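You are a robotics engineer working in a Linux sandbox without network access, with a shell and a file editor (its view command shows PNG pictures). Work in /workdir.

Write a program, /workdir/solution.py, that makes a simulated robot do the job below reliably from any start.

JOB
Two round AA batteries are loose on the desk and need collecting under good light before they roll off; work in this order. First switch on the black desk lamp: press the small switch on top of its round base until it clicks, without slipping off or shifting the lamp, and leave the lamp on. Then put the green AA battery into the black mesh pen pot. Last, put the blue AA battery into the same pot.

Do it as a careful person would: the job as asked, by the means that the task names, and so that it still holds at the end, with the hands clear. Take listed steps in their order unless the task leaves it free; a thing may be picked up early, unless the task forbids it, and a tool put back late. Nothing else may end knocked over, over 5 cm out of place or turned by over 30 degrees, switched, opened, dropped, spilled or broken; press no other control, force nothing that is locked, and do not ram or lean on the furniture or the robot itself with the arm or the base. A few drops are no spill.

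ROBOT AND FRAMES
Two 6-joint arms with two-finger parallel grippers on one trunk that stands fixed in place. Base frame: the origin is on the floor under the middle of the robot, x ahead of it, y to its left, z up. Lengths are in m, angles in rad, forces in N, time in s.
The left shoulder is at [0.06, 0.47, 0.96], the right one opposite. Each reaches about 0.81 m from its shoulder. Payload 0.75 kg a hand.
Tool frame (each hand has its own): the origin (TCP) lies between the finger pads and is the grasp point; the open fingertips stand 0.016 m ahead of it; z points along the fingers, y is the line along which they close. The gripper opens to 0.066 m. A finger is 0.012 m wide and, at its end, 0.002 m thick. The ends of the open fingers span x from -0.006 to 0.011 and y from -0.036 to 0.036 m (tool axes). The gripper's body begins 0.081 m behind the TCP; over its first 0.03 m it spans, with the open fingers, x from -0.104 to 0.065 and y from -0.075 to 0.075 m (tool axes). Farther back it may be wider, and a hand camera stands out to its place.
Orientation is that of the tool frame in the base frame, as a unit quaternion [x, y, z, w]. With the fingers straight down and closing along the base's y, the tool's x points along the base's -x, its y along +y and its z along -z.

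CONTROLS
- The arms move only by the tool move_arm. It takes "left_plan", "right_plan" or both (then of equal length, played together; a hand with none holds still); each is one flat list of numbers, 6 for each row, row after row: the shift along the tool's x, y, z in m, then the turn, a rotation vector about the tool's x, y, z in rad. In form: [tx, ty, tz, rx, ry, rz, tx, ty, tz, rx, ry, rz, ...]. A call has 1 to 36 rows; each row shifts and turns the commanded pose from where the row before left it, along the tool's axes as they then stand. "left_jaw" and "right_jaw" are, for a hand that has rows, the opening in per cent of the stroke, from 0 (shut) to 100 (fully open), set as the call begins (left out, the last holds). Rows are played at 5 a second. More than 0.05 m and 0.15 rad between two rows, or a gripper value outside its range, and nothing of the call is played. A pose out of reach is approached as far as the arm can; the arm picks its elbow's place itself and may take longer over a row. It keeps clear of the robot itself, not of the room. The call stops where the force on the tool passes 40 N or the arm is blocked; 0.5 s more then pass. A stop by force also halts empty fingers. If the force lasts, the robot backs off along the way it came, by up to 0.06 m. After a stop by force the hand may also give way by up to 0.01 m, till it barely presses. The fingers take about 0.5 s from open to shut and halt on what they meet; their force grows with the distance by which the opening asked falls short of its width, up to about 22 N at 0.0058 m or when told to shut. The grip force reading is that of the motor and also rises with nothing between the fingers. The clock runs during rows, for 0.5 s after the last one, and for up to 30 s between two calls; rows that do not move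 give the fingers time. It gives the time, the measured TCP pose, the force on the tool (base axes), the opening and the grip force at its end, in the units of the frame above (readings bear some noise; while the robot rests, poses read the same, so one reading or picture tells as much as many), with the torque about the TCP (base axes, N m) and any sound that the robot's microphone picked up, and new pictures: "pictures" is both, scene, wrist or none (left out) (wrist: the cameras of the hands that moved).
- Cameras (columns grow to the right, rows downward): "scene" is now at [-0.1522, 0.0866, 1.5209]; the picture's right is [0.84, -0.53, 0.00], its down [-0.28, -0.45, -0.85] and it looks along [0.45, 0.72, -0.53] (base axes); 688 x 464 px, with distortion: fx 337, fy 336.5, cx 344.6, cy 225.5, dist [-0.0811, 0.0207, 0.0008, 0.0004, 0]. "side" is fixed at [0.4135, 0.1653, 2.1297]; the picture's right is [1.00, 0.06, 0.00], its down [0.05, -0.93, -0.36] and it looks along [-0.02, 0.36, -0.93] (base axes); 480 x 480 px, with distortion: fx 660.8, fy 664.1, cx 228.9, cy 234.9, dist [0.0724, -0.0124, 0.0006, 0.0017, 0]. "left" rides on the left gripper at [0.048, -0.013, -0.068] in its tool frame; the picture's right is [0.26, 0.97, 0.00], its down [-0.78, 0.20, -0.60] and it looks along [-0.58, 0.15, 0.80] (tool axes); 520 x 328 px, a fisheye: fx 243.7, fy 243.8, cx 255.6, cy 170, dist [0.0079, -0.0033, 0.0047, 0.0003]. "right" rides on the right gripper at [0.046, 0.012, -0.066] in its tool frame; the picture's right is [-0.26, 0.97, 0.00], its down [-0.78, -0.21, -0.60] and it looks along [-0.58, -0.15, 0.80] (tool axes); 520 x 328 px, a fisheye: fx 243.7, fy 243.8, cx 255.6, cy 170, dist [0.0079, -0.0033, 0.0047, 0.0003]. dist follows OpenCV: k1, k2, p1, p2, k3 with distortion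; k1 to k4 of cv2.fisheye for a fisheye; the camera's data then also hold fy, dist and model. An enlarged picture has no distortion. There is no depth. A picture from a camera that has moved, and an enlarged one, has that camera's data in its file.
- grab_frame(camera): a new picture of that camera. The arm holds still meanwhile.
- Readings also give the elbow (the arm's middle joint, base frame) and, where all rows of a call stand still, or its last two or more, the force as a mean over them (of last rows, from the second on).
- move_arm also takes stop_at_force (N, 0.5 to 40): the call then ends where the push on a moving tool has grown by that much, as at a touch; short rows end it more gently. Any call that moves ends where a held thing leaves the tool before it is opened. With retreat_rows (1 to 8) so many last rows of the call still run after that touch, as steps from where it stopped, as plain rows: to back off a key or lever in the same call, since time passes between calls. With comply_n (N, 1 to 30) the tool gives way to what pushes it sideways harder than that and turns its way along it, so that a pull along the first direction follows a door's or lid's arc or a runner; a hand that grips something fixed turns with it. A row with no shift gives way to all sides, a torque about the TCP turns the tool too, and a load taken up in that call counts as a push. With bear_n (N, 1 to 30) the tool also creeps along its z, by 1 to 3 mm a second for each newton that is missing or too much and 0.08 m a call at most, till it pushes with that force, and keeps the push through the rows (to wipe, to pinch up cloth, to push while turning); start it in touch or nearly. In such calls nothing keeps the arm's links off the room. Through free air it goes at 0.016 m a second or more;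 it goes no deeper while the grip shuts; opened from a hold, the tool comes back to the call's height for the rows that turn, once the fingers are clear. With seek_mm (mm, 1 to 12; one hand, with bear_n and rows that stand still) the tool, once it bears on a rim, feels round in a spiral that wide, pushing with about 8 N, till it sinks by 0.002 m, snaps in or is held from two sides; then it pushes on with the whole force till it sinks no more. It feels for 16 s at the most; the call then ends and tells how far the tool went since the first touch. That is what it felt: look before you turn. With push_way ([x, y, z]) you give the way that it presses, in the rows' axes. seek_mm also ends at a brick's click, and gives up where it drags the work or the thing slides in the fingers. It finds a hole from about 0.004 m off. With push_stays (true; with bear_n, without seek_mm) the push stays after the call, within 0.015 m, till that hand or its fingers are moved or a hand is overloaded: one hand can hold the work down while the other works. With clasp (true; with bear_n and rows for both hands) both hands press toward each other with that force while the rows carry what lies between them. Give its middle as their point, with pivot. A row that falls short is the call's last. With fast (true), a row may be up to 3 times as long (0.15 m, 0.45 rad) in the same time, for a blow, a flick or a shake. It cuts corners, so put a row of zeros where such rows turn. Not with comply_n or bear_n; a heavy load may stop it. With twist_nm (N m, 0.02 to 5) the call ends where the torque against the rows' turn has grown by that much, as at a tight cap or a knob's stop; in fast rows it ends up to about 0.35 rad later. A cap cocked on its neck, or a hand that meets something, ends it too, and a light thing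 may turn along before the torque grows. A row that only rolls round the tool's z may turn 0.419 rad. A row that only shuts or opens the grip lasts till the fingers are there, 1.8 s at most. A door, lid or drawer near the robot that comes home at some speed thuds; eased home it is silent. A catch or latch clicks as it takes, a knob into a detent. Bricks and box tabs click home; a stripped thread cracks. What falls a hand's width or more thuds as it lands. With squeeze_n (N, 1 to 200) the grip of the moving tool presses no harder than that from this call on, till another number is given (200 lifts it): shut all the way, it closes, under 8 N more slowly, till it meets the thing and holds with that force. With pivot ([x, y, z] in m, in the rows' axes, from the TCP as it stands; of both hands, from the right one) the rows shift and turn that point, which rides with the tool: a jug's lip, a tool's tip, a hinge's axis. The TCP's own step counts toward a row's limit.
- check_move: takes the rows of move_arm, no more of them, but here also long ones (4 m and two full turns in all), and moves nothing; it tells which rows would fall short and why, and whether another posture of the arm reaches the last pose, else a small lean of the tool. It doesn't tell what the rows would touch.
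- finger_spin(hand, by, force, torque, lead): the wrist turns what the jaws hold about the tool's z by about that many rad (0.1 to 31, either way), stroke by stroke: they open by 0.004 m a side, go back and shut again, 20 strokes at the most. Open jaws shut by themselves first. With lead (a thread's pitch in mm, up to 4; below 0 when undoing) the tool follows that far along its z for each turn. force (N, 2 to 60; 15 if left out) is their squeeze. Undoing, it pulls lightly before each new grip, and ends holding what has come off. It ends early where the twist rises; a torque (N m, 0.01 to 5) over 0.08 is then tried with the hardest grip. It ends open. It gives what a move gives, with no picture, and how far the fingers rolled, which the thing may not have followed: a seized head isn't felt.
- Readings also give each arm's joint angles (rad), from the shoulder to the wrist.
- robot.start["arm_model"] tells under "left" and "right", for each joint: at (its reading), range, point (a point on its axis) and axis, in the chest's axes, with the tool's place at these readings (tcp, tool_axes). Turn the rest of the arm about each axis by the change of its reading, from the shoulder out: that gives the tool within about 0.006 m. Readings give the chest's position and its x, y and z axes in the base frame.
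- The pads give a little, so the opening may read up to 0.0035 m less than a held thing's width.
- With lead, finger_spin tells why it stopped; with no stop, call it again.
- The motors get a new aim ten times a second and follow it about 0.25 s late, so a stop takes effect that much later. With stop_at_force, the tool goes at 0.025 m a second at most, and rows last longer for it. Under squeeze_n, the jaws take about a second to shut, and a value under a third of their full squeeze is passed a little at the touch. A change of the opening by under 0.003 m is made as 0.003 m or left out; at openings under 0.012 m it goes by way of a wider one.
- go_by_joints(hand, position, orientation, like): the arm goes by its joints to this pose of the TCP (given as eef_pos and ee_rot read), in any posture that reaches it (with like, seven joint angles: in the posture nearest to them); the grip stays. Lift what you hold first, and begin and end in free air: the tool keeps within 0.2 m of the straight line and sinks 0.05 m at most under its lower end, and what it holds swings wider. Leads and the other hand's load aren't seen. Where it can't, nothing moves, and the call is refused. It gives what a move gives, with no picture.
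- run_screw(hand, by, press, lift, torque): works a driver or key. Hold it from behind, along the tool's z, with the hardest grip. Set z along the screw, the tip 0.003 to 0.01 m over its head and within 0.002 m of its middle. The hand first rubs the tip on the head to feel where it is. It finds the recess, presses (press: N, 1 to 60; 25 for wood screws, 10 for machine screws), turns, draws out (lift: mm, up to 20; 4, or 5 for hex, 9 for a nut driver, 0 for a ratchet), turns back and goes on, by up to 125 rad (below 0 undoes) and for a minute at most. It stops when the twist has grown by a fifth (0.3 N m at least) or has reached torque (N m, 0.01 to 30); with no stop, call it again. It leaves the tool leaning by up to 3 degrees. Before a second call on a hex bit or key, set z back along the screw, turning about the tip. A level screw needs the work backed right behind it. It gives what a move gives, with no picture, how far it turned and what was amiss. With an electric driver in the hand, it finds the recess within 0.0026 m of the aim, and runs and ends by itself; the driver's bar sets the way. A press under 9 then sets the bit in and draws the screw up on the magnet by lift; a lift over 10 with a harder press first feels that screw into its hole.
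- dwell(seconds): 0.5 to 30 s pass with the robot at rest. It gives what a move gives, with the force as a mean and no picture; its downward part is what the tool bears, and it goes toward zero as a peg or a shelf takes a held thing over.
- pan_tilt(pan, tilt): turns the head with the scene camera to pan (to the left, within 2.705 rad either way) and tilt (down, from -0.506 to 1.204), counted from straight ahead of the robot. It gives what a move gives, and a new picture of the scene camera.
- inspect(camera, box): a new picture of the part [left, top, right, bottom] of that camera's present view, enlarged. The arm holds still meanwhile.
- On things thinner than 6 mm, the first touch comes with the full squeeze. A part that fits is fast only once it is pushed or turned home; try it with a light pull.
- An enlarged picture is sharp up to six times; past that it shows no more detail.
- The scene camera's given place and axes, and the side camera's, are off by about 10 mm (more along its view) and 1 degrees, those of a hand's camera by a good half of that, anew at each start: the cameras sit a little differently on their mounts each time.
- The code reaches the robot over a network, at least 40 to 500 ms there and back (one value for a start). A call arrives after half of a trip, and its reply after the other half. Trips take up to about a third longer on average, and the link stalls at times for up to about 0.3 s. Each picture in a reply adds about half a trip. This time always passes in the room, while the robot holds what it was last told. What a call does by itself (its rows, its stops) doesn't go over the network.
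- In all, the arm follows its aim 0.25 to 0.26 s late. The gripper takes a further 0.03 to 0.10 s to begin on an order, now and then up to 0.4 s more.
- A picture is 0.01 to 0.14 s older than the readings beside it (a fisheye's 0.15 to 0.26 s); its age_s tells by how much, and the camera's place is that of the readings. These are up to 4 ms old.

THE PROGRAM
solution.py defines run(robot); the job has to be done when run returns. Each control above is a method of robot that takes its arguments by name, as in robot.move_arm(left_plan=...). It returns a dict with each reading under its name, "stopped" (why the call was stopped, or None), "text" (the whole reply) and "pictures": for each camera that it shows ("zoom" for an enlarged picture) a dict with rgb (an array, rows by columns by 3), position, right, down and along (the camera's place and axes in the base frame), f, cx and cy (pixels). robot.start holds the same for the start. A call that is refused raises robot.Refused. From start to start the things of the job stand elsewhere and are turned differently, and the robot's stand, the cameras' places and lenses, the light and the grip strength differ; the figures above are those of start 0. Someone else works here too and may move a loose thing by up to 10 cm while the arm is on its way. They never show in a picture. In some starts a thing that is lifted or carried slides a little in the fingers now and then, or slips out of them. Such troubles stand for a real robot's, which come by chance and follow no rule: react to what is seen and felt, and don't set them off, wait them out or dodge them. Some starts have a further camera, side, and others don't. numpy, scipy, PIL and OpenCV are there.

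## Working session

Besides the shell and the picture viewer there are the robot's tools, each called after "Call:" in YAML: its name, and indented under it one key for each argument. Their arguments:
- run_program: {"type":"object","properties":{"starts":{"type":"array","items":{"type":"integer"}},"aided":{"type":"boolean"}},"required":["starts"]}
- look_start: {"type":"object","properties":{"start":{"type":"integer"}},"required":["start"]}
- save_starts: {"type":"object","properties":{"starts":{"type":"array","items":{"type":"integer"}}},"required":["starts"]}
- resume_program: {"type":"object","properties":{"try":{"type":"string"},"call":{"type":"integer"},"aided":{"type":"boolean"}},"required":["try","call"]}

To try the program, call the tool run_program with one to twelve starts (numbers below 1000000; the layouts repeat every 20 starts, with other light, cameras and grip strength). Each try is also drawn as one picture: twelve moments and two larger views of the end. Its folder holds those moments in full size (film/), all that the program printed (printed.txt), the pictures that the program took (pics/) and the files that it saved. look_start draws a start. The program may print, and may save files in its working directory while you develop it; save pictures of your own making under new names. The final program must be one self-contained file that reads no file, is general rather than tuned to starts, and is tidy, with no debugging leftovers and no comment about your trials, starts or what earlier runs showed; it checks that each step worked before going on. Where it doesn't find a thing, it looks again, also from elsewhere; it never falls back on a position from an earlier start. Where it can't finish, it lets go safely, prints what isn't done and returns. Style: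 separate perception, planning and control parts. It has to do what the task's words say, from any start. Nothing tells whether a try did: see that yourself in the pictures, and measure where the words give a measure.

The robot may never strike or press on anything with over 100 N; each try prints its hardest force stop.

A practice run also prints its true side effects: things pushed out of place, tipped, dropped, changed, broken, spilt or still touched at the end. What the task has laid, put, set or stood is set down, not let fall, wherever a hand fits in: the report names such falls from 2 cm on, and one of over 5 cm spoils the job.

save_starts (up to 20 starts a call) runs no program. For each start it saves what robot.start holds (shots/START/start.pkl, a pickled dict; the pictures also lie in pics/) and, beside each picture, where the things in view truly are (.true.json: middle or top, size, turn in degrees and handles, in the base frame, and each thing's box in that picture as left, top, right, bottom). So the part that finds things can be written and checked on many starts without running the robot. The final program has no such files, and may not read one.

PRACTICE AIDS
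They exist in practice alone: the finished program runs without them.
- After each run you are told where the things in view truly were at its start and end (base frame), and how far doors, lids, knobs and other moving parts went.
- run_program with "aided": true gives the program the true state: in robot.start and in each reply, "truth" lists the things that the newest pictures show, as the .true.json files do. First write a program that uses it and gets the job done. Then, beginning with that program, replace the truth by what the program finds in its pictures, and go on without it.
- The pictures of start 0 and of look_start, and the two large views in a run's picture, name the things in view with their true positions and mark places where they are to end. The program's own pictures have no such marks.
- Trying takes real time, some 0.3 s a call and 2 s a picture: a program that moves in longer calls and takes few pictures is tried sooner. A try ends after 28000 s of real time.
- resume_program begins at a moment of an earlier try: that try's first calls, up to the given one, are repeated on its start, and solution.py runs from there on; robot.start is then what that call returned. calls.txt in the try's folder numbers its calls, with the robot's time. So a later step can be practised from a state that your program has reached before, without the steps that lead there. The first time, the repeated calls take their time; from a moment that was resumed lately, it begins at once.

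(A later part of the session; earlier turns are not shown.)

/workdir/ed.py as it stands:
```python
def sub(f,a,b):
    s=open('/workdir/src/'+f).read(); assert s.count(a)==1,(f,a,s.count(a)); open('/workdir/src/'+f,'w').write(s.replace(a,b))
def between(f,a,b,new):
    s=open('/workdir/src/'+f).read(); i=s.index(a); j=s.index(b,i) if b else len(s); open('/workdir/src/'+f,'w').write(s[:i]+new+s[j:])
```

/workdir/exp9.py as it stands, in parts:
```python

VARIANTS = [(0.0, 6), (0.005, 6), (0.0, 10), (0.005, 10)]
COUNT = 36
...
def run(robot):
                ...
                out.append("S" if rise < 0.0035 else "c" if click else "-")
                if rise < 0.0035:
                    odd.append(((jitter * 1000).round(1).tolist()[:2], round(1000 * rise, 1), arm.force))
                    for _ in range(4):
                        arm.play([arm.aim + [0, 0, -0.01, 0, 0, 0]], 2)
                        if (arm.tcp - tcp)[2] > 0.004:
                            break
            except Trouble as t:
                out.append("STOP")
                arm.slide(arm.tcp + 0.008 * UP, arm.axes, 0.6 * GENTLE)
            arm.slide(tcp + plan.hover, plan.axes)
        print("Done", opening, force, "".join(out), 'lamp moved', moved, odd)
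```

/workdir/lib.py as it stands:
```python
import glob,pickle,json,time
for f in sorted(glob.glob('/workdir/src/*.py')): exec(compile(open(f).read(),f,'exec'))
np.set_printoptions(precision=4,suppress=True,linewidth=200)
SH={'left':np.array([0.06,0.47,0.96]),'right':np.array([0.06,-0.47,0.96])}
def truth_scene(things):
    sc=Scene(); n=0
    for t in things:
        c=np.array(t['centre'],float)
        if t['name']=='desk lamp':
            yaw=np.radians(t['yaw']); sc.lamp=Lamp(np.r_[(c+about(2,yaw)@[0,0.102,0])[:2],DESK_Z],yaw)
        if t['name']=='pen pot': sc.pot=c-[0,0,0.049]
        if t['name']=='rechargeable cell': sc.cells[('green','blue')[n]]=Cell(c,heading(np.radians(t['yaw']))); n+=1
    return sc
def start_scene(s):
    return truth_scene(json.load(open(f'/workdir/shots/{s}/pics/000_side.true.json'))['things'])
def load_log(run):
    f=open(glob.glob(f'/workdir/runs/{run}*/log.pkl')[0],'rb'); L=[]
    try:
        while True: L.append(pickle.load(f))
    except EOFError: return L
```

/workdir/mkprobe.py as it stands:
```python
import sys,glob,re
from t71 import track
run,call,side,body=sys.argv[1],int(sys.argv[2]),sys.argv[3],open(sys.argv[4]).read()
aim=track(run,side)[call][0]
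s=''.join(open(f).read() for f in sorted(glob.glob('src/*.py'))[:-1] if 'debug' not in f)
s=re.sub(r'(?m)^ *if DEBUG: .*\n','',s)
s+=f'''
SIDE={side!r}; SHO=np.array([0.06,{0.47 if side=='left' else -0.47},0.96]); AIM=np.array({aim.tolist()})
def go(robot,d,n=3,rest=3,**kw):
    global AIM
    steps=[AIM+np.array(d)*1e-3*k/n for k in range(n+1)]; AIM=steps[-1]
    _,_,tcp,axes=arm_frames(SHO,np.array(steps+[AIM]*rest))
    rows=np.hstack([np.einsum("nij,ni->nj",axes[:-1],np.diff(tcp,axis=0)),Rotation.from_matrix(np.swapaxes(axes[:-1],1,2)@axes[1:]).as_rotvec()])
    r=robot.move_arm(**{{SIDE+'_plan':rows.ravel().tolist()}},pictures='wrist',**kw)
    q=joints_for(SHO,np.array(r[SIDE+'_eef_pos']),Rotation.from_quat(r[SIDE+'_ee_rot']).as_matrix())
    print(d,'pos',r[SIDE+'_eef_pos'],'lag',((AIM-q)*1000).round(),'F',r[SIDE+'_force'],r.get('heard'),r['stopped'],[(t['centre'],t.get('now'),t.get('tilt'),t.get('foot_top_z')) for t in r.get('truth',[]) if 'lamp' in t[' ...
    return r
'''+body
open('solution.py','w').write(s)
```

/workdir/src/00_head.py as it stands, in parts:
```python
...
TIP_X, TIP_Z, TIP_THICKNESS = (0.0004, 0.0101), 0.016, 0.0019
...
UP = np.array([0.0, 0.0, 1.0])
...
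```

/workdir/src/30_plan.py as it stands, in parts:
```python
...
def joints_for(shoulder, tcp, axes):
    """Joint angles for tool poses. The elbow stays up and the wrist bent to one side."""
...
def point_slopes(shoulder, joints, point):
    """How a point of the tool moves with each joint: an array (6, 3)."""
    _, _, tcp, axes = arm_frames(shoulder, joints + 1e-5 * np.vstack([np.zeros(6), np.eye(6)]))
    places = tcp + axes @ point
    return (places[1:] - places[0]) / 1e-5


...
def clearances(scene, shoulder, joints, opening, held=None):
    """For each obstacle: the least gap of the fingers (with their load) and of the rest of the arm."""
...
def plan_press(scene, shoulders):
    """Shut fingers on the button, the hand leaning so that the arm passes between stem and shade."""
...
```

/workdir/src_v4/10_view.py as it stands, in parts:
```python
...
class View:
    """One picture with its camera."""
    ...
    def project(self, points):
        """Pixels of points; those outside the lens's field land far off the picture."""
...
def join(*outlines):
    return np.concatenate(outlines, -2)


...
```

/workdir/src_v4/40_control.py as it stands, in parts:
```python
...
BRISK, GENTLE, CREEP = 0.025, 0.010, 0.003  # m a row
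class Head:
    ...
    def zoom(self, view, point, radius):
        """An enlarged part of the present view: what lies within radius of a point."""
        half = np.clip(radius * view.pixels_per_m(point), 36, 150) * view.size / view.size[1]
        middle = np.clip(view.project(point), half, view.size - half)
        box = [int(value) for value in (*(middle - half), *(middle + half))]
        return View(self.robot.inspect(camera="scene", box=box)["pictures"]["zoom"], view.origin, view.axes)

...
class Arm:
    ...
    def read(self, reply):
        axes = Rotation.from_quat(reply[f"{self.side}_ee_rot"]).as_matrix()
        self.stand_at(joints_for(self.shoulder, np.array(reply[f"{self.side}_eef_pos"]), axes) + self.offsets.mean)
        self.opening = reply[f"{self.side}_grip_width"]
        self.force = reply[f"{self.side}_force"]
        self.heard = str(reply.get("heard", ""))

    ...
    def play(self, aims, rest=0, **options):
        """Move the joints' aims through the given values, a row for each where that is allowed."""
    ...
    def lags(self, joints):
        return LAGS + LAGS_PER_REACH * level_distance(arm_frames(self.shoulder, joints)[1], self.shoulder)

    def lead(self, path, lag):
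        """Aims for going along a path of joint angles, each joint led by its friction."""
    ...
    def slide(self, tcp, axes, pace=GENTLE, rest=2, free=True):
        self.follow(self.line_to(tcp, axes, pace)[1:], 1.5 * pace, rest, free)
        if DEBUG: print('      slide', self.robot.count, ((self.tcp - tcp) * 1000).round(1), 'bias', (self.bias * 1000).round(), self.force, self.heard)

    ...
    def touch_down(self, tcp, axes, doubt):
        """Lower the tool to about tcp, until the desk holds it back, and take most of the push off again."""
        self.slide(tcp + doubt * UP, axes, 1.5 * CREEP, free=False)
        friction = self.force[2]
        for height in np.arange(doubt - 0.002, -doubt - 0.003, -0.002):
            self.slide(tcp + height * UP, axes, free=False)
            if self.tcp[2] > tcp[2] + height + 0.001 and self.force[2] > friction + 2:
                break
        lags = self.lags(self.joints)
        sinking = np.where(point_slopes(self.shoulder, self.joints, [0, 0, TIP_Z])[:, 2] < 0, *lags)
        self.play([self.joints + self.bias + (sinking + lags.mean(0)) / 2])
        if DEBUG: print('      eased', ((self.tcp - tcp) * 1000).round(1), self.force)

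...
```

Call:
run_program:
  starts: [120,69]
  aided: true

```text
start 120: the program crashed; ended at 408 s after 205 calls; force stops 2, the hardest at 40 N; side effects: lamp switch is still touched; picture: runs/037_start120/film.png
truly, at the start (base frame, m): desk lamp switch middle [0.632, 0.594, 0.782], slid to -0.0 (shut 0.0, open 0.002); rechargeable cell middle [0.265, 0.822, 0.767], turned 158.0 degrees; pen pot middle [0.479, 0.771, 0.809], turned 79.0 degrees; rechargeable cell middle [0.411, 0.555, 0.767], turned 103.0 degrees
truly, at the end (base frame, m): desk lamp switch middle [0.611, 0.591, 0.782], slid to -0.0 (shut 0.0, open 0.002); rechargeable cell middle [0.265, 0.822, 0.767], turned 158.0 degrees; pen pot middle [0.479, 0.771, 0.809], turned 79.0 degrees; rechargeable cell middle [0.411, 0.555, 0.767], turned 103.0 degrees; desk lamp middle [0.643, 0.512, 0.988], turned 55.0 degrees; space key middle [0.885, 0.71, 0.784], slid to -0.0 (shut 0.0, open 0.004); menu key middle [0.906, 0.66, 0.784], slid to -0.0 (shut 0.0, open 0.004); fn key middle [0.914, 0.642, 0.784], slid to -0.0 (shut 0.0, open 0.004); opt key middle [0.86, 0.767, 0.784], slid to -0.0 (shut 0.0, open 0.004); right control key middle [0.921, 0.625, 0.784], slid to -0.0 (shut 0.0, open 0.004); alt key middle [0.85, 0.789, 0.784], slid to -0.0 (shut 0.0, open 0.004); left key middle [0.931, 0.603, 0.784], slid to -0.0 (shut 0.0, open 0.004); water bowl middle [0.606, 0.893, 0.786], turned -45.0 degrees; sys key middle [0.841, 0.811, 0.784], slid to -0.0 (shut 0.0, open 0.004); right shift key middle [0.944, 0.621, 0.784], slid to -0.0 (shut 0.0, open 0.004); right key middle [0.946, 0.568, 0.784], slid to -0.0 (shut 0.0, open 0.004)
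truly, parts that move: desk lamp switch slides from 0 (shut) to 2 (open) mm: -0 at the start, -0 to 2 on the way, -0 at the end; space key slides from 0 (shut) to 4 (open) mm: -0 at the start, -0 to -0 on the way, -0 at the end; right shift key slides from 0 (shut) to 4 (open) mm: -0 at the start, -0 to -0 on the way, -0 at the end; opt key slides from 0 (shut) to 4 (open) mm: -0 at the start, -0 to -0 on the way, -0 at the end; enter key slides from 0 (shut) to 4 (open) mm: -0 at the start, -0 to -0 on the way, -0 at the end; alt key slides from 0 (shut) to 4 (open) mm: -0 at the start, -0 to -0 on the way, -0 at the end; sys key slides from 0 (shut) to 4 (open) mm: -0 at the start, -0 to -0 on the way, -0 at the end; backspace key slides from 0 (shut) to 4 (open) mm: -0 at the start, -0 to -0 on the way, -0 at the end
Traceback (most recent call last):
  File "solution.py", line 1606, in run
    click = arm.press(tcp + jitter - 0.001 * UP, plan.axes, leading_point(plan.axes), force)
  File "solution.py", line 1206, in press
    self.play(down + [down[-1] + share * push for share in (0.3, 0.6, 0.85, 1, 1, 0.3)]
    ~~~~~~~~~^^^^^^^^^^^^^^^^^^^^^^^^^^^^^^^^^^^^^^^^^^^^^^^^^^^^^^^^^^^^^^^^^^^^^^^^^^
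  File "solution.py", line 1108, in play
    raise Trouble(f"the {self.side} arm was stopped: {reply['stopped'] or 'out of reach'}")
<run_path>.Trouble: the left arm was stopped: stopped in row 12 (left hand): the force on the tool passed its limit at 40 N (the readings are from after the stop); the commanded pose is now the measured one

During handling of the above exception, another exception occurred:

Traceback (most recent call last):
  File "solution.py", line 1655, in run
    _run(Logged(robot))
    ~~~~^^^^^^^^^^^^^^^
  File "solution.py", line 1617, in run
    arm.slide(arm.tcp + 0.008 * UP, arm.axes, 0.6 * GENTLE)
    ~~~~~~~~~^^^^^^^^^^^^^^^^^^^^^^^^^^^^^^^^^^^^^^^^^^^^^^
  File "solution.py", line 1143, in slide
    self.follow(self.line_to(tcp, axes, pace)[1:], 1.5 * pace, rest, free)
    ~~~~~~~~~~~^^^^^^^^^^^^^^^^^^^^^^^^^^^^^^^^^^^^^^^^^^^^^^^^^^^^^^^^^^^
  File "solution.py", line 1127, in follow
    self.play(self.lead(path, self.aim - self.joints), rest)
    ~~~~~~~~~^^^^^^^^^^^^^^^^^^^^^^^^^^^^^^^^^^^^^^^^^^^^^^^
  File "solution.py", line 1108, in play
    raise Trouble(f"the {self.side} arm was stopped: {reply['stopped'] or 'out of reach'}")
<run_path>.Trouble: the left arm was stopped: stopped in row 4 (left hand): the force on the tool passed its limit at 40 N (the readings are from after the stop); the commanded pose is now the measured one

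start 69: the program ran to its end; ended at 1297 s after 576 calls; force stops 0; side effects: none; picture: runs/037_start69/film.png
truly, at the start (base frame, m): desk lamp switch middle [0.467, -0.227, 0.782], slid to -0.0 (shut 0.0, open 0.002); rechargeable cell middle [0.258, -0.002, 0.767], turned 153.0 degrees; pen pot middle [0.488, 0.041, 0.809], turned -140.0 degrees; rechargeable cell middle [0.326, 0.043, 0.767], turned -148.0 degrees; desk lamp middle [0.42, -0.299, 0.988], turned 0.0 degrees; notebook middle [0.56, 0.19, 0.766], turned -2.0 degrees; sponge middle [0.55, 0.34, 0.776]; water bowl middle [0.66, 0.003, 0.786], turned -90.0 degrees
truly, at the end (base frame, m): desk lamp switch middle [0.461, -0.232, 0.782], slid to -0.0 (shut 0.0, open 0.002); rechargeable cell middle [0.258, -0.002, 0.767], turned 153.0 degrees; pen pot middle [0.488, 0.041, 0.809], turned -140.0 degrees; rechargeable cell middle [0.326, 0.043, 0.767], turned -148.0 degrees; desk lamp middle [0.416, -0.304, 0.988], turned 1.0 degrees; space key middle [0.728, -0.323, 0.784], slid to -0.0 (shut 0.0, open 0.004); menu key middle [0.707, -0.374, 0.784], slid to -0.0 (shut 0.0, open 0.004); fn key middle [0.7, -0.392, 0.784], slid to -0.0 (shut 0.0, open 0.004); right control key middle [0.693, -0.41, 0.784], slid to -0.0 (shut 0.0, open 0.004); opt key middle [0.75, -0.266, 0.784], slid to -0.0 (shut 0.0, open 0.004); left key middle [0.685, -0.432, 0.784], slid to -0.0 (shut 0.0, open 0.004); m key middle [0.737, -0.35, 0.784], slid to -0.0 (shut 0.0, open 0.004); comma key middle [0.73, -0.368, 0.784], slid to -0.0 (shut 0.0, open 0.004); n key middle [0.744, -0.333, 0.784], slid to -0.0 (shut 0.0, open 0.004); alt key middle [0.759, -0.244, 0.784], slid to -0.0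 (shut 0.0, open 0.004); dot key middle [0.723, -0.386, 0.784], slid to -0.0 (shut 0.0, open 0.004)
truly, parts that move: desk lamp switch slides from 0 (shut) to 2 (open) mm: -0 at the start, -0 to -0 on the way, -0 at the end; fn key slides from 0 (shut) to 4 (open) mm: -0 at the start, -0 to -0 on the way, -0 at the end; right control key slides from 0 (shut) to 4 (open) mm: -0 at the start, -0 to -0 on the way, -0 at the end; menu key slides from 0 (shut) to 4 (open) mm: -0 at the start, -0 to -0 on the way, -0 at the end; left key slides from 0 (shut) to 4 (open) mm: -0 at the start, -0 to -0 on the way, -0 at the end; down key slides from 0 (shut) to 4 (open) mm: -0 at the start, -0 to -0 on the way, -0 at the end; right key slides from 0 (shut) to 4 (open) mm: -0 at the start, -0 to -0 on the way, -0 at the end; space key slides from 0 (shut) to 4 (open) mm: -0 at the start, -0 to -0 on the way, -0 at the end
Done 0.0 6 cccccccccccccccccccccccccccccccccccc lamp moved [0, 1, 0, 0, 0] []
Done 0.005 6 cccccccccccccccccccccccccccccccccccc lamp moved [0, 1, 5, 1, 0, 0] []
Done 0.0 10 cccccccccccccccccccccccccccccccccccc lamp moved [0, 1, 0, 0, 0, 0] []
Done 0.005 10 cccccccccccccccccccccccccccccccccccc lamp moved [0, 0, 0, 0, 0, 0] []
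```

```bash
cd /workdir && grep "Done" runs/037_start120/debug.txt; grep -n "press " runs/037_start120/debug.txt | awk '{printf "%s ", $0; print ""}' | sed 's/  */ /g' | cut -c1-70 | tail -16; tail -8 runs/037_start120/debug.txt | cut -c1-150; echo; grep "press " runs/037_start69/debug.txt | sed 's/.*\[\(.*\)\] \[.*/\1/' | awk '{printf "%d ", $3}'
```

```text
Done 0.0 6 SScccccSSccSccccccScccSScccccccccccc lamp moved [3, 10, 0, 3, 0] [([0.0, 1.8], np.float64(-0.7), [10.2, 0.9, -11.6]), ([-1.4, 1.8], np.float64(-1.0), [25.3, 2.8, -16.2]), ([-0.8, -0.2], np.float64(-0.7), [31.8, 0.2, -17.9]), ([-1.5, -0.4], np.float64(-0.7), [21.6, 1.7, -16.1]), ([-0.1, 1.9], np.float64(0.2), [-8.4, 1.7, -12.9]), ([-1.8, 0.1], np.float64(-1.1), [34.0, -0.5, -19.5]), ([1.4, 0.0], np.float64(-1.2), [33.6, -0.9, -18.3]), ([0.0, 1.0], np.float64(-0.9), [34.3, -1.3, -19.0])]
124: press 6 [ 1.9 -1.8 12.5] [27.0, -1.1, -9.4] click 
127: press 6 [-1.1 -0.2 -0.2] [33.6, -0.9, -18.3] click 
130: press 6 [-2.2 -1.7 0.1] [34.3, -1.3, -19.0] click 
139: press 6 [-0.2 0.2 10. ] [9.9, 0.4, -8.4] click 
143: press 6 [-3.7 1.9 7.8] [12.2, 1.1, -8.6] click 
146: press 6 [ 0.4 -1.3 14.4] [24.9, 0.2, -10.2] click 
149: press 6 [-0.4 -0.7 9.9] [26.3, -1.2, -10.2] click 
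152: press 6 [-1.7 2.4 8.8] [17.5, -0.1, -9.7] click 
155: press 6 [ 0.1 -1.2 11.9] [26.6, -0.5, -11.1] click 
164: press 6 [-2.6 0.2 6.8] [-0.4, 0.9, -8.5] click 
167: press 6 [-2.9 0.3 9.6] [23.8, -0.7, -10.4] click 
170: press 6 [-0.2 -1.1 12.4] [12.6, -0.9, -8.7] click 
173: press 6 [ 0.4 1.3 12.2] [24.9, 0.3, -10.2] click 
176: press 6 [0. 1.6 8.9] [26.6, 0.7, -9.5] click 
179: press 6 [ 1.2 -0.8 13.4] [23.5, -0.6, -9.3] click 
190: press 6 [-3.6 0. 1.6] [23.2, 0.3, -17.5] click 
      slide 194 [-0.6  0.5 -3.2] bias [ 3. -7.  5.  6. -0. -9.] [26.9, -2.3, -8.4] 
    button [-2.   0.1 -0.3] 0.74
      offsets [-0.6 -0.1 -0.9  3.7 -3.4 -1.6] tcp moved [ 1.6 -0.4  0.6]
      slide 196 [-0.4  1.2  0.5] bias [ 2. -7.  5.  6.  0. -7.] [22.5, -0.4, -9.2] 
      slide 197 [-0.1  1.6  3. ] bias [ 1. -1.  2.  0. -1.  0.] [-24.4, 1.6, 4.8] 
      press 6 [-3.6  0.   1.6] [23.2, 0.3, -17.5] click
      slide 202 [-0.  -0.6 -0.8] bias [ 1. -1. -2.  0.  3.  5.] [-4.1, 0.1, -8.0] 
      slide 203 [-0.2  1.3  0.5] bias [-1. -1. -2.  2.  3. -2.] [9.8, 1.0, 0.3] 

11 14 12 12 12 12 12 12 13 12 12 11 13 11 10 13 13 13 13 13 12 10 12 12 12 11 11 13 14 12 8 13 11 11 12 13 12 12 13 12 11 12 13 12 12 12 12 13 12 12 13 11 13 13 14 12 12 12 12 12 12 12 13 13 14 13 12 12 13 11 11 14 13 13 13 12 12 13 12 13 14 11 12 11 13 13 14 14 13 11 11 12 11 13 10 12 12 13 13 11 13 12 14 12 14 12 14 11 11 14 11 13 11 14 14 12 10 13 12 12 10 12 13 11 12 12 12 13 12 12 12 14 12 12 13 11 13 11 11 12 11 12 12 12 
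```

```bash
cd /workdir && python3 - <<'E'
from ed import sub
sub('40_control.py','''        lags = self.lags(self.joints)
        sinking = np.where(point_slopes(self.shoulder, self.joints, [0, 0, TIP_Z])[:, 2] < 0, *lags)
        self.play([self.joints + self.bias + (sinking + lags.mean(0)) / 2])
''','''        lags = self.lags(self.joints)
        sinking = np.where(point_slopes(self.shoulder, self.joints, [0, 0, TIP_Z])[:, 2] < 0, *lags)
        self.play([self.joints + self.bias + (sinking + lags.mean(0)) / 2])
''')
sub('40_control.py','''        self.play(down + [down[-1] + share * push for share in (0.3, 0.6, 0.85, 1, 1, 0.3)]
                  + self.lead(path[::-1], down[-1] - path[-1]))
''','''        eased = path[-1] + self.bias + np.where(push < 0, *self.lags(path[-1]))
        self.play(down + [down[-1] + share * push for share in (0.3, 0.6, 0.85, 1, 1, 0.3)]
                  + [eased - share * push for share in (0, 0.5, 1)])
''')
E
python3 - <<'E'
s=open('/workdir/exp9.py').read()
s=s.replace("VARIANTS = [(0.0, 6), (0.005, 6), (0.0, 10), (0.005, 10)]","VARIANTS = [(0.0, 6), (0.0, 6)]")
s=s.replace('''                out.append("STOP")
                arm.slide(arm.tcp + 0.008 * UP, arm.axes, 0.6 * GENTLE)
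''','''                out.append("STOP")
                print("Done", "".join(out), moved, odd)
                return
''')
open('/workdir/exp9.py','w').write(s)
E
python3 build.py -d exp9.py
```

```text
1677 lines
```

Call:
run_program:
  starts: [120,40]
  aided: true

```text
start 120: the program ran to its end; ended at 90 s after 51 calls; force stops 1, the hardest at 40 N; side effects: lamp switch is still touched; picture: runs/038_start120/film.png
truly, at the start (base frame, m): desk lamp switch middle [0.632, 0.594, 0.782], slid to -0.0 (shut 0.0, open 0.002); rechargeable cell middle [0.265, 0.822, 0.767], turned 158.0 degrees; pen pot middle [0.479, 0.771, 0.809], turned 79.0 degrees; rechargeable cell middle [0.411, 0.555, 0.767], turned 103.0 degrees
truly, at the end (base frame, m): desk lamp switch middle [0.632, 0.594, 0.782], slid to -0.0 (shut 0.0, open 0.002); rechargeable cell middle [0.265, 0.822, 0.767], turned 158.0 degrees; pen pot middle [0.479, 0.771, 0.809], turned 79.0 degrees; rechargeable cell middle [0.411, 0.555, 0.767], turned 103.0 degrees; desk lamp middle [0.65, 0.51, 0.988], turned 45.0 degrees; space key middle [0.885, 0.71, 0.784], slid to -0.0 (shut 0.0, open 0.004); menu key middle [0.906, 0.66, 0.784], slid to -0.0 (shut 0.0, open 0.004); fn key middle [0.914, 0.642, 0.784], slid to -0.0 (shut 0.0, open 0.004); right control key middle [0.921, 0.625, 0.784], slid to -0.0 (shut 0.0, open 0.004); opt key middle [0.86, 0.767, 0.784], slid to -0.0 (shut 0.0, open 0.004); left key middle [0.931, 0.603, 0.784], slid to -0.0 (shut 0.0, open 0.004); alt key middle [0.85, 0.789, 0.784], slid to -0.0 (shut 0.0, open 0.004); sys key middle [0.841, 0.811, 0.784], slid to -0.0 (shut 0.0, open 0.004); right key middle [0.946, 0.568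, 0.784], slid to -0.0 (shut 0.0, open 0.004); water bowl middle [0.606, 0.893, 0.786], turned -45.0 degrees; keyboard middle [0.934, 0.733, 0.766], turned -67.0 degrees
truly, parts that move: desk lamp switch slides from 0 (shut) to 2 (open) mm: -0 at the start, -0 to -0 on the way, -0 at the end; space key slides from 0 (shut) to 4 (open) mm: -0 at the start, -0 to -0 on the way, -0 at the end; enter key slides from 0 (shut) to 4 (open) mm: -0 at the start, -0 to -0 on the way, -0 at the end; opt key slides from 0 (shut) to 4 (open) mm: -0 at the start, -0 to -0 on the way, -0 at the end; alt key slides from 0 (shut) to 4 (open) mm: -0 at the start, -0 to -0 on the way, -0 at the end; sys key slides from 0 (shut) to 4 (open) mm: -0 at the start, -0 to -0 on the way, -0 at the end; backspace key slides from 0 (shut) to 4 (open) mm: -0 at the start, -0 to -0 on the way, -0 at the end; right control key slides from 0 (shut) to 4 (open) mm: -0 at the start, -0 to -0 on the way, -0 at the end
Done cccSTOP [] []

start 40: the program ran to its end; ended at 594 s after 303 calls; force stops 0; side effects: none; picture: runs/038_start40/film.png
truly, at the start (base frame, m): desk lamp switch middle [0.632, 0.594, 0.782], slid to -0.0 (shut 0.0, open 0.002); rechargeable cell middle [0.265, 0.822, 0.767], turned 158.0 degrees; pen pot middle [0.479, 0.771, 0.809], turned 79.0 degrees; rechargeable cell middle [0.411, 0.555, 0.767], turned 103.0 degrees
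truly, at the end (base frame, m): desk lamp switch middle [0.636, 0.592, 0.782], slid to -0.0 (shut 0.0, open 0.002); rechargeable cell middle [0.265, 0.822, 0.767], turned 158.0 degrees; pen pot middle [0.479, 0.771, 0.809], turned 79.0 degrees; rechargeable cell middle [0.411, 0.555, 0.767], turned 103.0 degrees; desk lamp middle [0.651, 0.507, 0.988], turned 43.0 degrees; space key middle [0.885, 0.71, 0.784], slid to -0.0 (shut 0.0, open 0.004); menu key middle [0.906, 0.66, 0.784], slid to -0.0 (shut 0.0, open 0.004); fn key middle [0.914, 0.642, 0.784], slid to -0.0 (shut 0.0, open 0.004); right control key middle [0.921, 0.625, 0.784], slid to -0.0 (shut 0.0, open 0.004); opt key middle [0.86, 0.767, 0.784], slid to -0.0 (shut 0.0, open 0.004); left key middle [0.931, 0.603, 0.784], slid to -0.0 (shut 0.0, open 0.004); m key middle [0.911, 0.698, 0.784], slid to -0.0 (shut 0.0, open 0.004); comma key middle [0.918, 0.68, 0.784], slid to -0.0 (shut 0.0, open 0.004); n key middle [0.903, 0.715, 0.784], slid to -0.0 (shut 0.0, open 0.004); dot key middle [0.926, 0.663, 0.784], slid to -0.0 (shut 0.0, open 0.004); down key middle [0.938, 0.586, 0.784], slid to -0.0 (shut 0.0, open 0.004)
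truly, parts that move: desk lamp switch slides from 0 (shut) to 2 (open) mm: -0 at the start, -0 to -0 on the way, -0 at the end; left key slides from 0 (shut) to 4 (open) mm: -0 at the start, -0 to -0 on the way, -0 at the end; right control key slides from 0 (shut) to 4 (open) mm: -0 at the start, -0 to -0 on the way, -0 at the end; down key slides from 0 (shut) to 4 (open) mm: -0 at the start, -0 to -0 on the way, -0 at the end; fn key slides from 0 (shut) to 4 (open) mm: -0 at the start, -0 to -0 on the way, -0 at the end; right key slides from 0 (shut) to 4 (open) mm: -0 at the start, -0 to -0 on the way, -0 at the end; menu key slides from 0 (shut) to 4 (open) mm: -0 at the start, -0 to -0 on the way, -0 at the end; space key slides from 0 (shut) to 4 (open) mm: -0 at the start, -0 to -0 on the way, -0 at the end
Done 0.0 6 cccccccccccccccccccccccccccccccccccc lamp moved [4, 0, 0, 0, 0] []
Done 0.0 6 cccccccccccccccccccccccccccccccccccc lamp moved [0, 0, 0, 0, 0, 0] []
```

```bash
cd /workdir && grep "press " runs/038_start120/debug.txt; python3 - <<'E'
from lib import *
L=load_log('038_start120'); print(L[-1][2]['text'][:420]); print(len(L[-1][1]['left_plan'])//6, L[-1][2]['stopped'])
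print((np.array(L[-1][1]['left_plan']).reshape(-1,6)*1000).round(1))
E
python3 t71.py 038_start120 46 51 left; grep "press " runs/038_start40/debug.txt | sed 's/.*\[\(.*\)\] \[.*/\1/' | awk '{printf "%d,%d,%d  ", $1,$2,$3}'; echo; grep "press " runs/038_start40/debug.txt | head -8
```

```text
      press 6 [ 6.2  3.1 16.5] [14.6, -1.0, -8.4] click
      press 6 [ 3.8  5.  14. ] [1.8, 0.2, -8.2] click
      press 6 [ 6.1  3.9 16.4] [19.2, -0.1, -8.3] click
clock: 89.5
left_eef_pos: [0.6319, 0.5874, 0.7883]
left_ee_rot: [-0.098, 0.919, 0.371, 0.091]
left_force: [4.7, -0.1, 0.3]
left_ft_torque: [0.22, 0.23, 0.13]
left_grip_width: 0.0
left_grasp_force: 18.1
left_joint angles: [0.04, 1.018, 0.0, 1.03, -0.864, 1.176, 0.635]
left_elbow: [0.3459, 0.459, 1.0671]
right_eef_pos: [0.215, -0.4685, 1.2475]
right_ee_rot: [0.001, 0.985, 0.0, 0.175]
right_force: [-0.7, -1.3, -0.6]
rig
14 stopped in row 14 (left hand): the force on the tool passed its limit at 40 N (the readings are from after the stop); the commanded pose is now the measured one
[[  6.8 -10.3  11.3  -3.3  16.5  15.8]
 [  0.3  -1.9   1.8  -0.5   0.7  -0.7]
 [  0.2  -2.    1.8  -0.3   0.1  -1.1]
 [  0.2  -2.    1.8  -0.4   0.2  -0.7]
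 [  0.3  -2.    1.8  -0.4   0.3  -0.6]
 [  2.9  -3.7   1.9   9.8   9.1  -1.4]
 [  2.9  -3.6   1.9   9.7   9.2  -1.4]
 [  2.4  -3.    1.6   8.1   7.7  -1.3]
 [  1.5  -1.8   1.    4.8   4.6  -0.8]
 [  0.    0.    0.    0.    0.    0. ]
 [ -6.7   8.3  -4.6 -22.6 -21.5   3.5]
 [-14.4  17.5 -19.6  -6.6 -36.4 -20.6]
 [ -4.7   6.2  -3.2 -16.5 -15.    2. ]
 [ -4.7   6.3  -3.1 -16.7 -14.9   1.8]]
46 q [-0.042  0.977  1.046  0.866  1.193 -0.622] lag [  0.  -6.  20.  14. -10.  -8.] tau [ 0.4 -3.3 -2.4  0.9 -0.2 -0. ] [4.6 1.2 5. ]
47 q [-0.042  0.977  1.072  0.869  1.177 -0.627] lag [ 0. -1. 10. 14. -3. -6.] tau [-1.  -3.1 -2.8  0.8 -0.8 -0. ] [ 7.  -0.7  4. ]
48 q [-0.044  0.995  1.045  0.919  1.185 -0.638] lag [  2. -46.   5.  12.  -4.  -5.] tau [-2.2  1.9 -2.6  0.2 -3.6 -0. ] [19.2 -0.1 -8.3]
49 q [-0.043  0.988  0.992  0.851  1.227 -0.568] lag [  6. -50.   1.   7.  -2.  -3.] tau [ 0.1  4.6  2.7 -1.1 -0.2  0. ] [-2.5  0.1 -8. ]
50 q [-0.041  0.985  1.061  0.871  1.178 -0.625] lag [  5. -40.  -1.   9.   4.  -1.] tau [-4.5  0.6 -5.   0.4 -5.3 -0. ] [27.6 -2.7 -8.6]
51 q [-0.04   1.018  1.027  0.864  1.178 -0.636] lag [  0. -66.  -3.  61.  12.   4.] tau [-0.5 -0.7 -1.2  0.5 -0.5  0.1] [ 4.7 -0.1  0.3]
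5,6,15  5,4,15  6,4,14  3,1,9  6,3,16  6,7,17  5,4,11  6,3,16  4,6,16  5,4,14  4,4,11  4,6,15  5,4,14  6,3,16  4,5,15  5,4,17  5,5,13  6,3,16  6,4,17  4,6,15  4,6,13  6,4,17  4,5,14  4,4,14  4,4,16  5,4,13  5,5,13  3,3,9  4,6,12  6,3,16  5,3,17  4,5,15  6,3,17  5,5,13  7,4,20  6,4,17  5,4,13  5,4,17  6,6,18  5,4,17  5,3,16  5,6,15  6,3,17  2,6,12  3,4,13  5,5,13  5,5,12  5,4,15  6,4,15  3,5,13  4,4,14  3,4,9  4,3,15  5,4,12  5,4,16  4,4,15  6,3,17  5,4,18  6,5,20  7,3,17  5,4,13  6,4,13  4,6,15  5,3,15  4,5,15  6,5,15  4,5,12  6,4,17  6,6,16  6,3,17  6,5,17  6,4,14  
      press 6 [ 5.9  6.  15.6] [0.8, -0.2, -8.0] click
      press 6 [ 5.5  4.6 15.8] [11.0, -0.5, -9.1] click
      press 6 [ 6.1  4.1 14.8] [-1.5, 0.8, -8.6] click
      press 6 [3.8 1.4 9.5] [-3.8, -0.6, -7.0] click
      press 6 [ 6.2  3.5 16.8] [13.4, -0.4, -8.3] click
      press 6 [ 6.3  7.1 17.9] [-2.9, 1.1, -8.3] click
      press 6 [ 5.5  4.5 11.7] [-4.4, 1.2, -6.8] click
      press 6 [ 6.3  3.4 16. ] [-2.0, 0.8, -8.4] click
```

```bash
cd /workdir && cat > p1.py <<'E'
def run(robot):
    for i in range(7): go(robot,[0,0,0,12,0,0],n=2,rest=2)
E
python3 mkprobe.py 032_start120 38 left p1.py; cat >> solution.py <<'E'
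E
python3 - <<'E'
from lib import *
q=np.array([-0.038,0.999,1.063,0.86,1.169,-0.62])
print(point_slopes(SH['left'],q,[0.007,0,0.016]).round(3))
E
```

```text
[[-0.128  0.561  0.   ]
 [-0.185  0.007 -0.556]
 [-0.297  0.011 -0.271]
 [ 0.076  0.131  0.132]
 [-0.199  0.068  0.049]
 [-0.002  0.005  0.005]]
```

Call:
resume_program:
  try: "032_start120"
  call: 38

```text
start 120: the program ran to its end; ended at 73 s after 7 calls; force stops 0; side effects: none; picture: runs/039_start120/film.png
truly, at the start (base frame, m): desk lamp switch middle [0.632, 0.594, 0.782], slid to -0.0 (shut 0.0, open 0.002); rechargeable cell middle [0.265, 0.822, 0.767], turned 158.0 degrees; pen pot middle [0.479, 0.771, 0.809], turned 79.0 degrees; rechargeable cell middle [0.411, 0.555, 0.767], turned 103.0 degrees
truly, at the end (base frame, m): desk lamp switch middle [0.63, 0.594, 0.782], slid to -0.0 (shut 0.0, open 0.002); rechargeable cell middle [0.265, 0.822, 0.767], turned 158.0 degrees; pen pot middle [0.479, 0.771, 0.809], turned 79.0 degrees; rechargeable cell middle [0.411, 0.555, 0.767], turned 103.0 degrees; desk lamp middle [0.651, 0.511, 0.988], turned 47.0 degrees; space key middle [0.885, 0.71, 0.784], slid to -0.0 (shut 0.0, open 0.004); menu key middle [0.906, 0.66, 0.784], slid to -0.0 (shut 0.0, open 0.004); fn key middle [0.914, 0.642, 0.784], slid to -0.0 (shut 0.0, open 0.004); opt key middle [0.86, 0.767, 0.784], slid to -0.0 (shut 0.0, open 0.004); right control key middle [0.921, 0.625, 0.784], slid to -0.0 (shut 0.0, open 0.004); alt key middle [0.85, 0.789, 0.784], slid to -0.0 (shut 0.0, open 0.004); left key middle [0.931, 0.603, 0.784], slid to -0.0 (shut 0.0, open 0.004); sys key middle [0.841, 0.811, 0.784], slid to -0.0 (shut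 0.0, open 0.004); water bowl middle [0.606, 0.893, 0.786], turned -45.0 degrees; right shift key middle [0.944, 0.621, 0.784], slid to -0.0 (shut 0.0, open 0.004); right key middle [0.946, 0.568, 0.784], slid to -0.0 (shut 0.0, open 0.004)
truly, parts that move: desk lamp switch slides from 0 (shut) to 2 (open) mm: -0 at the start, -0 to -0 on the way, -0 at the end; space key slides from 0 (shut) to 4 (open) mm: -0 at the start, -0 to -0 on the way, -0 at the end; menu key slides from 0 (shut) to 4 (open) mm: -0 at the start, -0 to -0 on the way, -0 at the end; fn key slides from 0 (shut) to 4 (open) mm: -0 at the start, -0 to -0 on the way, -0 at the end; right control key slides from 0 (shut) to 4 (open) mm: -0 at the start, -0 to -0 on the way, -0 at the end; opt key slides from 0 (shut) to 4 (open) mm: -0 at the start, -0 to -0 on the way, -0 at the end; left key slides from 0 (shut) to 4 (open) mm: -0 at the start, -0 to -0 on the way, -0 at the end; alt key slides from 0 (shut) to 4 (open) mm: -0 at the start, -0 to -0 on the way, -0 at the end
[0, 0, 0, 12, 0, 0] pos [0.6259, 0.5878, 0.7884] lag [  4. -55.   1.  24.  11.  -2.] F [32.3, -2.3, -10.2] None None []
[0, 0, 0, 12, 0, 0] pos [0.6247, 0.588, 0.7888] lag [  5. -55.   1.  35.   4.   2.] F [16.4, -3.2, -7.0] None None []
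[0, 0, 0, 12, 0, 0] pos [0.6245, 0.5878, 0.7904] lag [  7. -53.   1.  42.  -2.  -1.] F [-11.5, -2.0, -10.2] None None []
[0, 0, 0, 12, 0, 0] pos [0.6282, 0.5941, 0.7985] lag [  3. -48.   1.  14.  -1.  -7.] F [9.4, -0.9, -8.7] None None []
[0, 0, 0, 12, 0, 0] pos [0.6295, 0.5957, 0.8009] lag [  3. -48.   5.  14.  -3.  -7.] F [3.0, -0.4, -7.4] None None []
[0, 0, 0, 12, 0, 0] pos [0.6299, 0.5963, 0.8027] lag [  3. -46.   5.  24.  -4.  -7.] F [4.9, -0.5, -7.9] None None []
[0, 0, 0, 12, 0, 0] pos [0.6322, 0.5981, 0.8061] lag [  3. -44.   3.  12.   1.  -3.] F [27.7, -1.1, -9.0] None None []
```

```bash
cd /workdir && python3 - <<'E'
from lib import *
L=load_log('032_start120'); p=dict(L[0][2]['pictures']['side']); p['rgb']=np.zeros((480,480,3)); v=View(p)
print(v.origin, v.project(np.array([[0.58,0.58,0.9],[0.63,0.59,0.785],[0.6,0.45,0.93]])))
sc=start_scene(0); print(sc.lamp)
pl=plan_press(sc,SH); q=joints_for(SH['left'],pl.tcp,pl.axes); print(q,pl.axes)
print({k:np.round(x,3) for k,x in clearances(sc,SH['left'],q,0).items()})
for s in range(20):
    sc=start_scene(s); pl=plan_press(sc,SH); q=joints_for(SH[pl.side],pl.tcp,pl.axes); c=clearances(sc,SH[pl.side],q,0)
    print(s,q.round(2),'stem',np.round(c['stem'],3),'shade',np.round(c['shade'][1],3),'foot',np.round(c['foot'][1],3),'up',pl.axes[2].round(2))
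E
```

```text
[0.5586 0.6321 2.0516] [[196.9291 351.7888]
 [200.7713 379.0279]
 [117.0783 351.9476]]
Lamp(foot=array([0.5779, 0.5821, 0.76  ]), yaw=np.float64(0.7853981633974483))
[-0.0438  0.994   1.0369  0.869   1.163  -0.6038] [[-0.9674 -0.2214  0.1228]
 [-0.075   0.7138  0.6964]
 [-0.2418  0.6645 -0.7071]]
{'desk': array([0.024, 0.043]), 'deck': array([0.404, 0.231]), 'foot': array([-0.001,  0.029]), 'stem': array([0.024, 0.024]), 'shade': array([0.21 , 0.097]), 'pot': array([0.19 , 0.187]), 'green': array([0.399, 0.382]), 'blue': array([0.195, 0.15 ]), 'shoulder': array([0.467, 0.417])}
0 [-0.04  0.99  1.04  0.87  1.16 -0.6 ] stem [0.024 0.024] shade 0.097 foot 0.029 up [-0.24  0.66 -0.71]
1 [0.41 0.62 1.9  1.88 0.47 2.47] stem [0.03  0.055] shade 0.031 foot 0.028 up [-0.07 -0.76 -0.64]
2 [0.41 0.62 1.9  1.88 0.47 2.47] stem [0.03  0.055] shade 0.031 foot 0.028 up [-0.07 -0.76 -0.64]
3 [0.41 0.62 1.9  1.88 0.47 2.47] stem [0.03  0.055] shade 0.031 foot 0.028 up [-0.07 -0.76 -0.64]
4 [0.41 0.62 1.9  1.88 0.47 2.47] stem [0.03  0.055] shade 0.031 foot 0.028 up [-0.07 -0.76 -0.64]
5 [0.41 0.62 1.9  1.88 0.47 2.47] stem [0.03  0.055] shade 0.031 foot 0.028 up [-0.07 -0.76 -0.64]
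6 [0.6  0.58 2.   2.42 0.37 1.87] stem [0.028 0.045] shade 0.029 foot 0.028 up [ 0.13 -0.75 -0.64]
7 [0.51 0.52 2.11 2.36 0.45 2.38] stem [0.024 0.048] shade 0.024 foot 0.023 up [-0.26 -0.72 -0.64]
8 [0.51 0.52 2.11 2.36 0.45 2.38] stem [0.024 0.048] shade 0.024 foot 0.023 up [-0.26 -0.72 -0.64]
9 [ 0.44  0.48  2.23  2.68  0.46 -1.68] stem [0.025 0.034] shade 0.036 foot 0.021 up [-0.26  0.72 -0.64]
10 [ 0.74  0.57  2.01 -2.72  0.33 -2.21] stem [0.023 0.025] shade 0.047 foot 0.021 up [-0.26  0.72 -0.64]
11 [ 0.74  0.57  2.01 -2.72  0.33 -2.21] stem [0.023 0.025] shade 0.047 foot 0.021 up [-0.26  0.72 -0.64]
12 [0.51 0.52 2.11 2.36 0.45 2.38] stem [0.024 0.048] shade 0.024 foot 0.023 up [-0.26 -0.72 -0.64]
13 [0.51 0.52 2.11 2.36 0.45 2.38] stem [0.024 0.048] shade 0.024 foot 0.023 up [-0.26 -0.72 -0.64]
14 [0.51 0.52 2.11 2.36 0.45 2.38] stem [0.024 0.048] shade 0.024 foot 0.023 up [-0.26 -0.72 -0.64]
15 [0.41 0.62 1.9  1.88 0.47 2.47] stem [0.03  0.055] shade 0.031 foot 0.028 up [-0.07 -0.76 -0.64]
16 [ 0.85  0.64  1.85 -2.23  0.31 -2.6 ] stem [0.022 0.022] shade 0.051 foot 0.02 up [-0.26  0.72 -0.64]
17 [0.41 0.62 1.9  1.88 0.47 2.47] stem [0.03  0.055] shade 0.031 foot 0.028 up [-0.07 -0.76 -0.64]
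18 [0.41 0.62 1.9  1.88 0.47 2.47] stem [0.03  0.055] shade 0.031 foot 0.028 up [-0.07 -0.76 -0.64]
19 [0.51 0.52 2.11 2.36 0.45 2.38] stem [0.024 0.048] shade 0.024 foot 0.023 up [-0.26 -0.72 -0.64]
```

```bash
cd /workdir && cat > solution.py <<'E'
def run(robot):
    robot.inspect(camera='side',box=[130,300,250,420])
    robot.inspect(camera='scene',box=[300,150,390,211])
    robot.inspect(camera='left',box=[320,0,520,126])
E
```

```text
(no output)
```

Call:
resume_program:
  try: "032_start120"
  call: 38

```text
start 120: the program ran to its end; ended at 63 s after 3 calls; force stops 0; side effects: lamp switch is still touched; picture: runs/040_start120/film.png
truly, at the start (base frame, m): desk lamp switch middle [0.632, 0.594, 0.782], slid to -0.0 (shut 0.0, open 0.002); rechargeable cell middle [0.265, 0.822, 0.767], turned 158.0 degrees; pen pot middle [0.479, 0.771, 0.809], turned 79.0 degrees; rechargeable cell middle [0.411, 0.555, 0.767], turned 103.0 degrees
truly, at the end (base frame, m): desk lamp switch middle [0.629, 0.594, 0.782], slid to -0.0 (shut 0.0, open 0.002); rechargeable cell middle [0.265, 0.822, 0.767], turned 158.0 degrees; pen pot middle [0.479, 0.771, 0.809], turned 79.0 degrees; rechargeable cell middle [0.411, 0.555, 0.767], turned 103.0 degrees; desk lamp middle [0.649, 0.511, 0.988], turned 47.0 degrees; space key middle [0.885, 0.71, 0.784], slid to -0.0 (shut 0.0, open 0.004); menu key middle [0.906, 0.66, 0.784], slid to -0.0 (shut 0.0, open 0.004); fn key middle [0.914, 0.642, 0.784], slid to -0.0 (shut 0.0, open 0.004); right control key middle [0.921, 0.625, 0.784], slid to -0.0 (shut 0.0, open 0.004); opt key middle [0.86, 0.767, 0.784], slid to -0.0 (shut 0.0, open 0.004); left key middle [0.931, 0.603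, 0.784], slid to -0.0 (shut 0.0, open 0.004); alt key middle [0.85, 0.789, 0.784], slid to -0.0 (shut 0.0, open 0.004); down key middle [0.938, 0.586, 0.784], slid to -0.0 (shut 0.0, open 0.004); sys key middle [0.841, 0.811, 0.784], slid to -0.0 (shut 0.0, open 0.004); water bowl middle [0.606, 0.893, 0.786], turned -45.0 degrees; right key middle [0.946, 0.568, 0.784], slid to -0.0 (shut 0.0, open 0.004)
truly, parts that move: desk lamp switch slides from 0 (shut) to 2 (open) mm: -0 at the start, -0 to -0 on the way, -0 at the end; space key slides from 0 (shut) to 4 (open) mm: -0 at the start, -0 to -0 on the way, -0 at the end; menu key slides from 0 (shut) to 4 (open) mm: -0 at the start, -0 to -0 on the way, -0 at the end; fn key slides from 0 (shut) to 4 (open) mm: -0 at the start, -0 to -0 on the way, -0 at the end; right control key slides from 0 (shut) to 4 (open) mm: -0 at the start, -0 to -0 on the way, -0 at the end; opt key slides from 0 (shut) to 4 (open) mm: -0 at the start, -0 to -0 on the way, -0 at the end; left key slides from 0 (shut) to 4 (open) mm: -0 at the start, -0 to -0 on the way, -0 at the end; alt key slides from 0 (shut) to 4 (open) mm: -0 at the start, -0 to -0 on the way, -0 at the end
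```

```bash
cd /workdir && python3 - <<'E'
import cv2,glob,numpy as np
fs=sorted(glob.glob('/workdir/runs/040_start120/pics/*zoom.png'))[-3:]
ims=[cv2.imread(f) for f in fs]; print([i.shape for i in ims])
ims=[(255*(cv2.resize(i,(int(600*i.shape[1]/i.shape[0]),600),interpolation=cv2.INTER_CUBIC)/255.)**0.55).astype('u1') for i in ims[:2]]
cv2.imwrite('/workdir/t.png',np.hstack(ims))
E
```

```text
[(480, 480, 3), (459, 688, 3), (520, 520, 3)]
```

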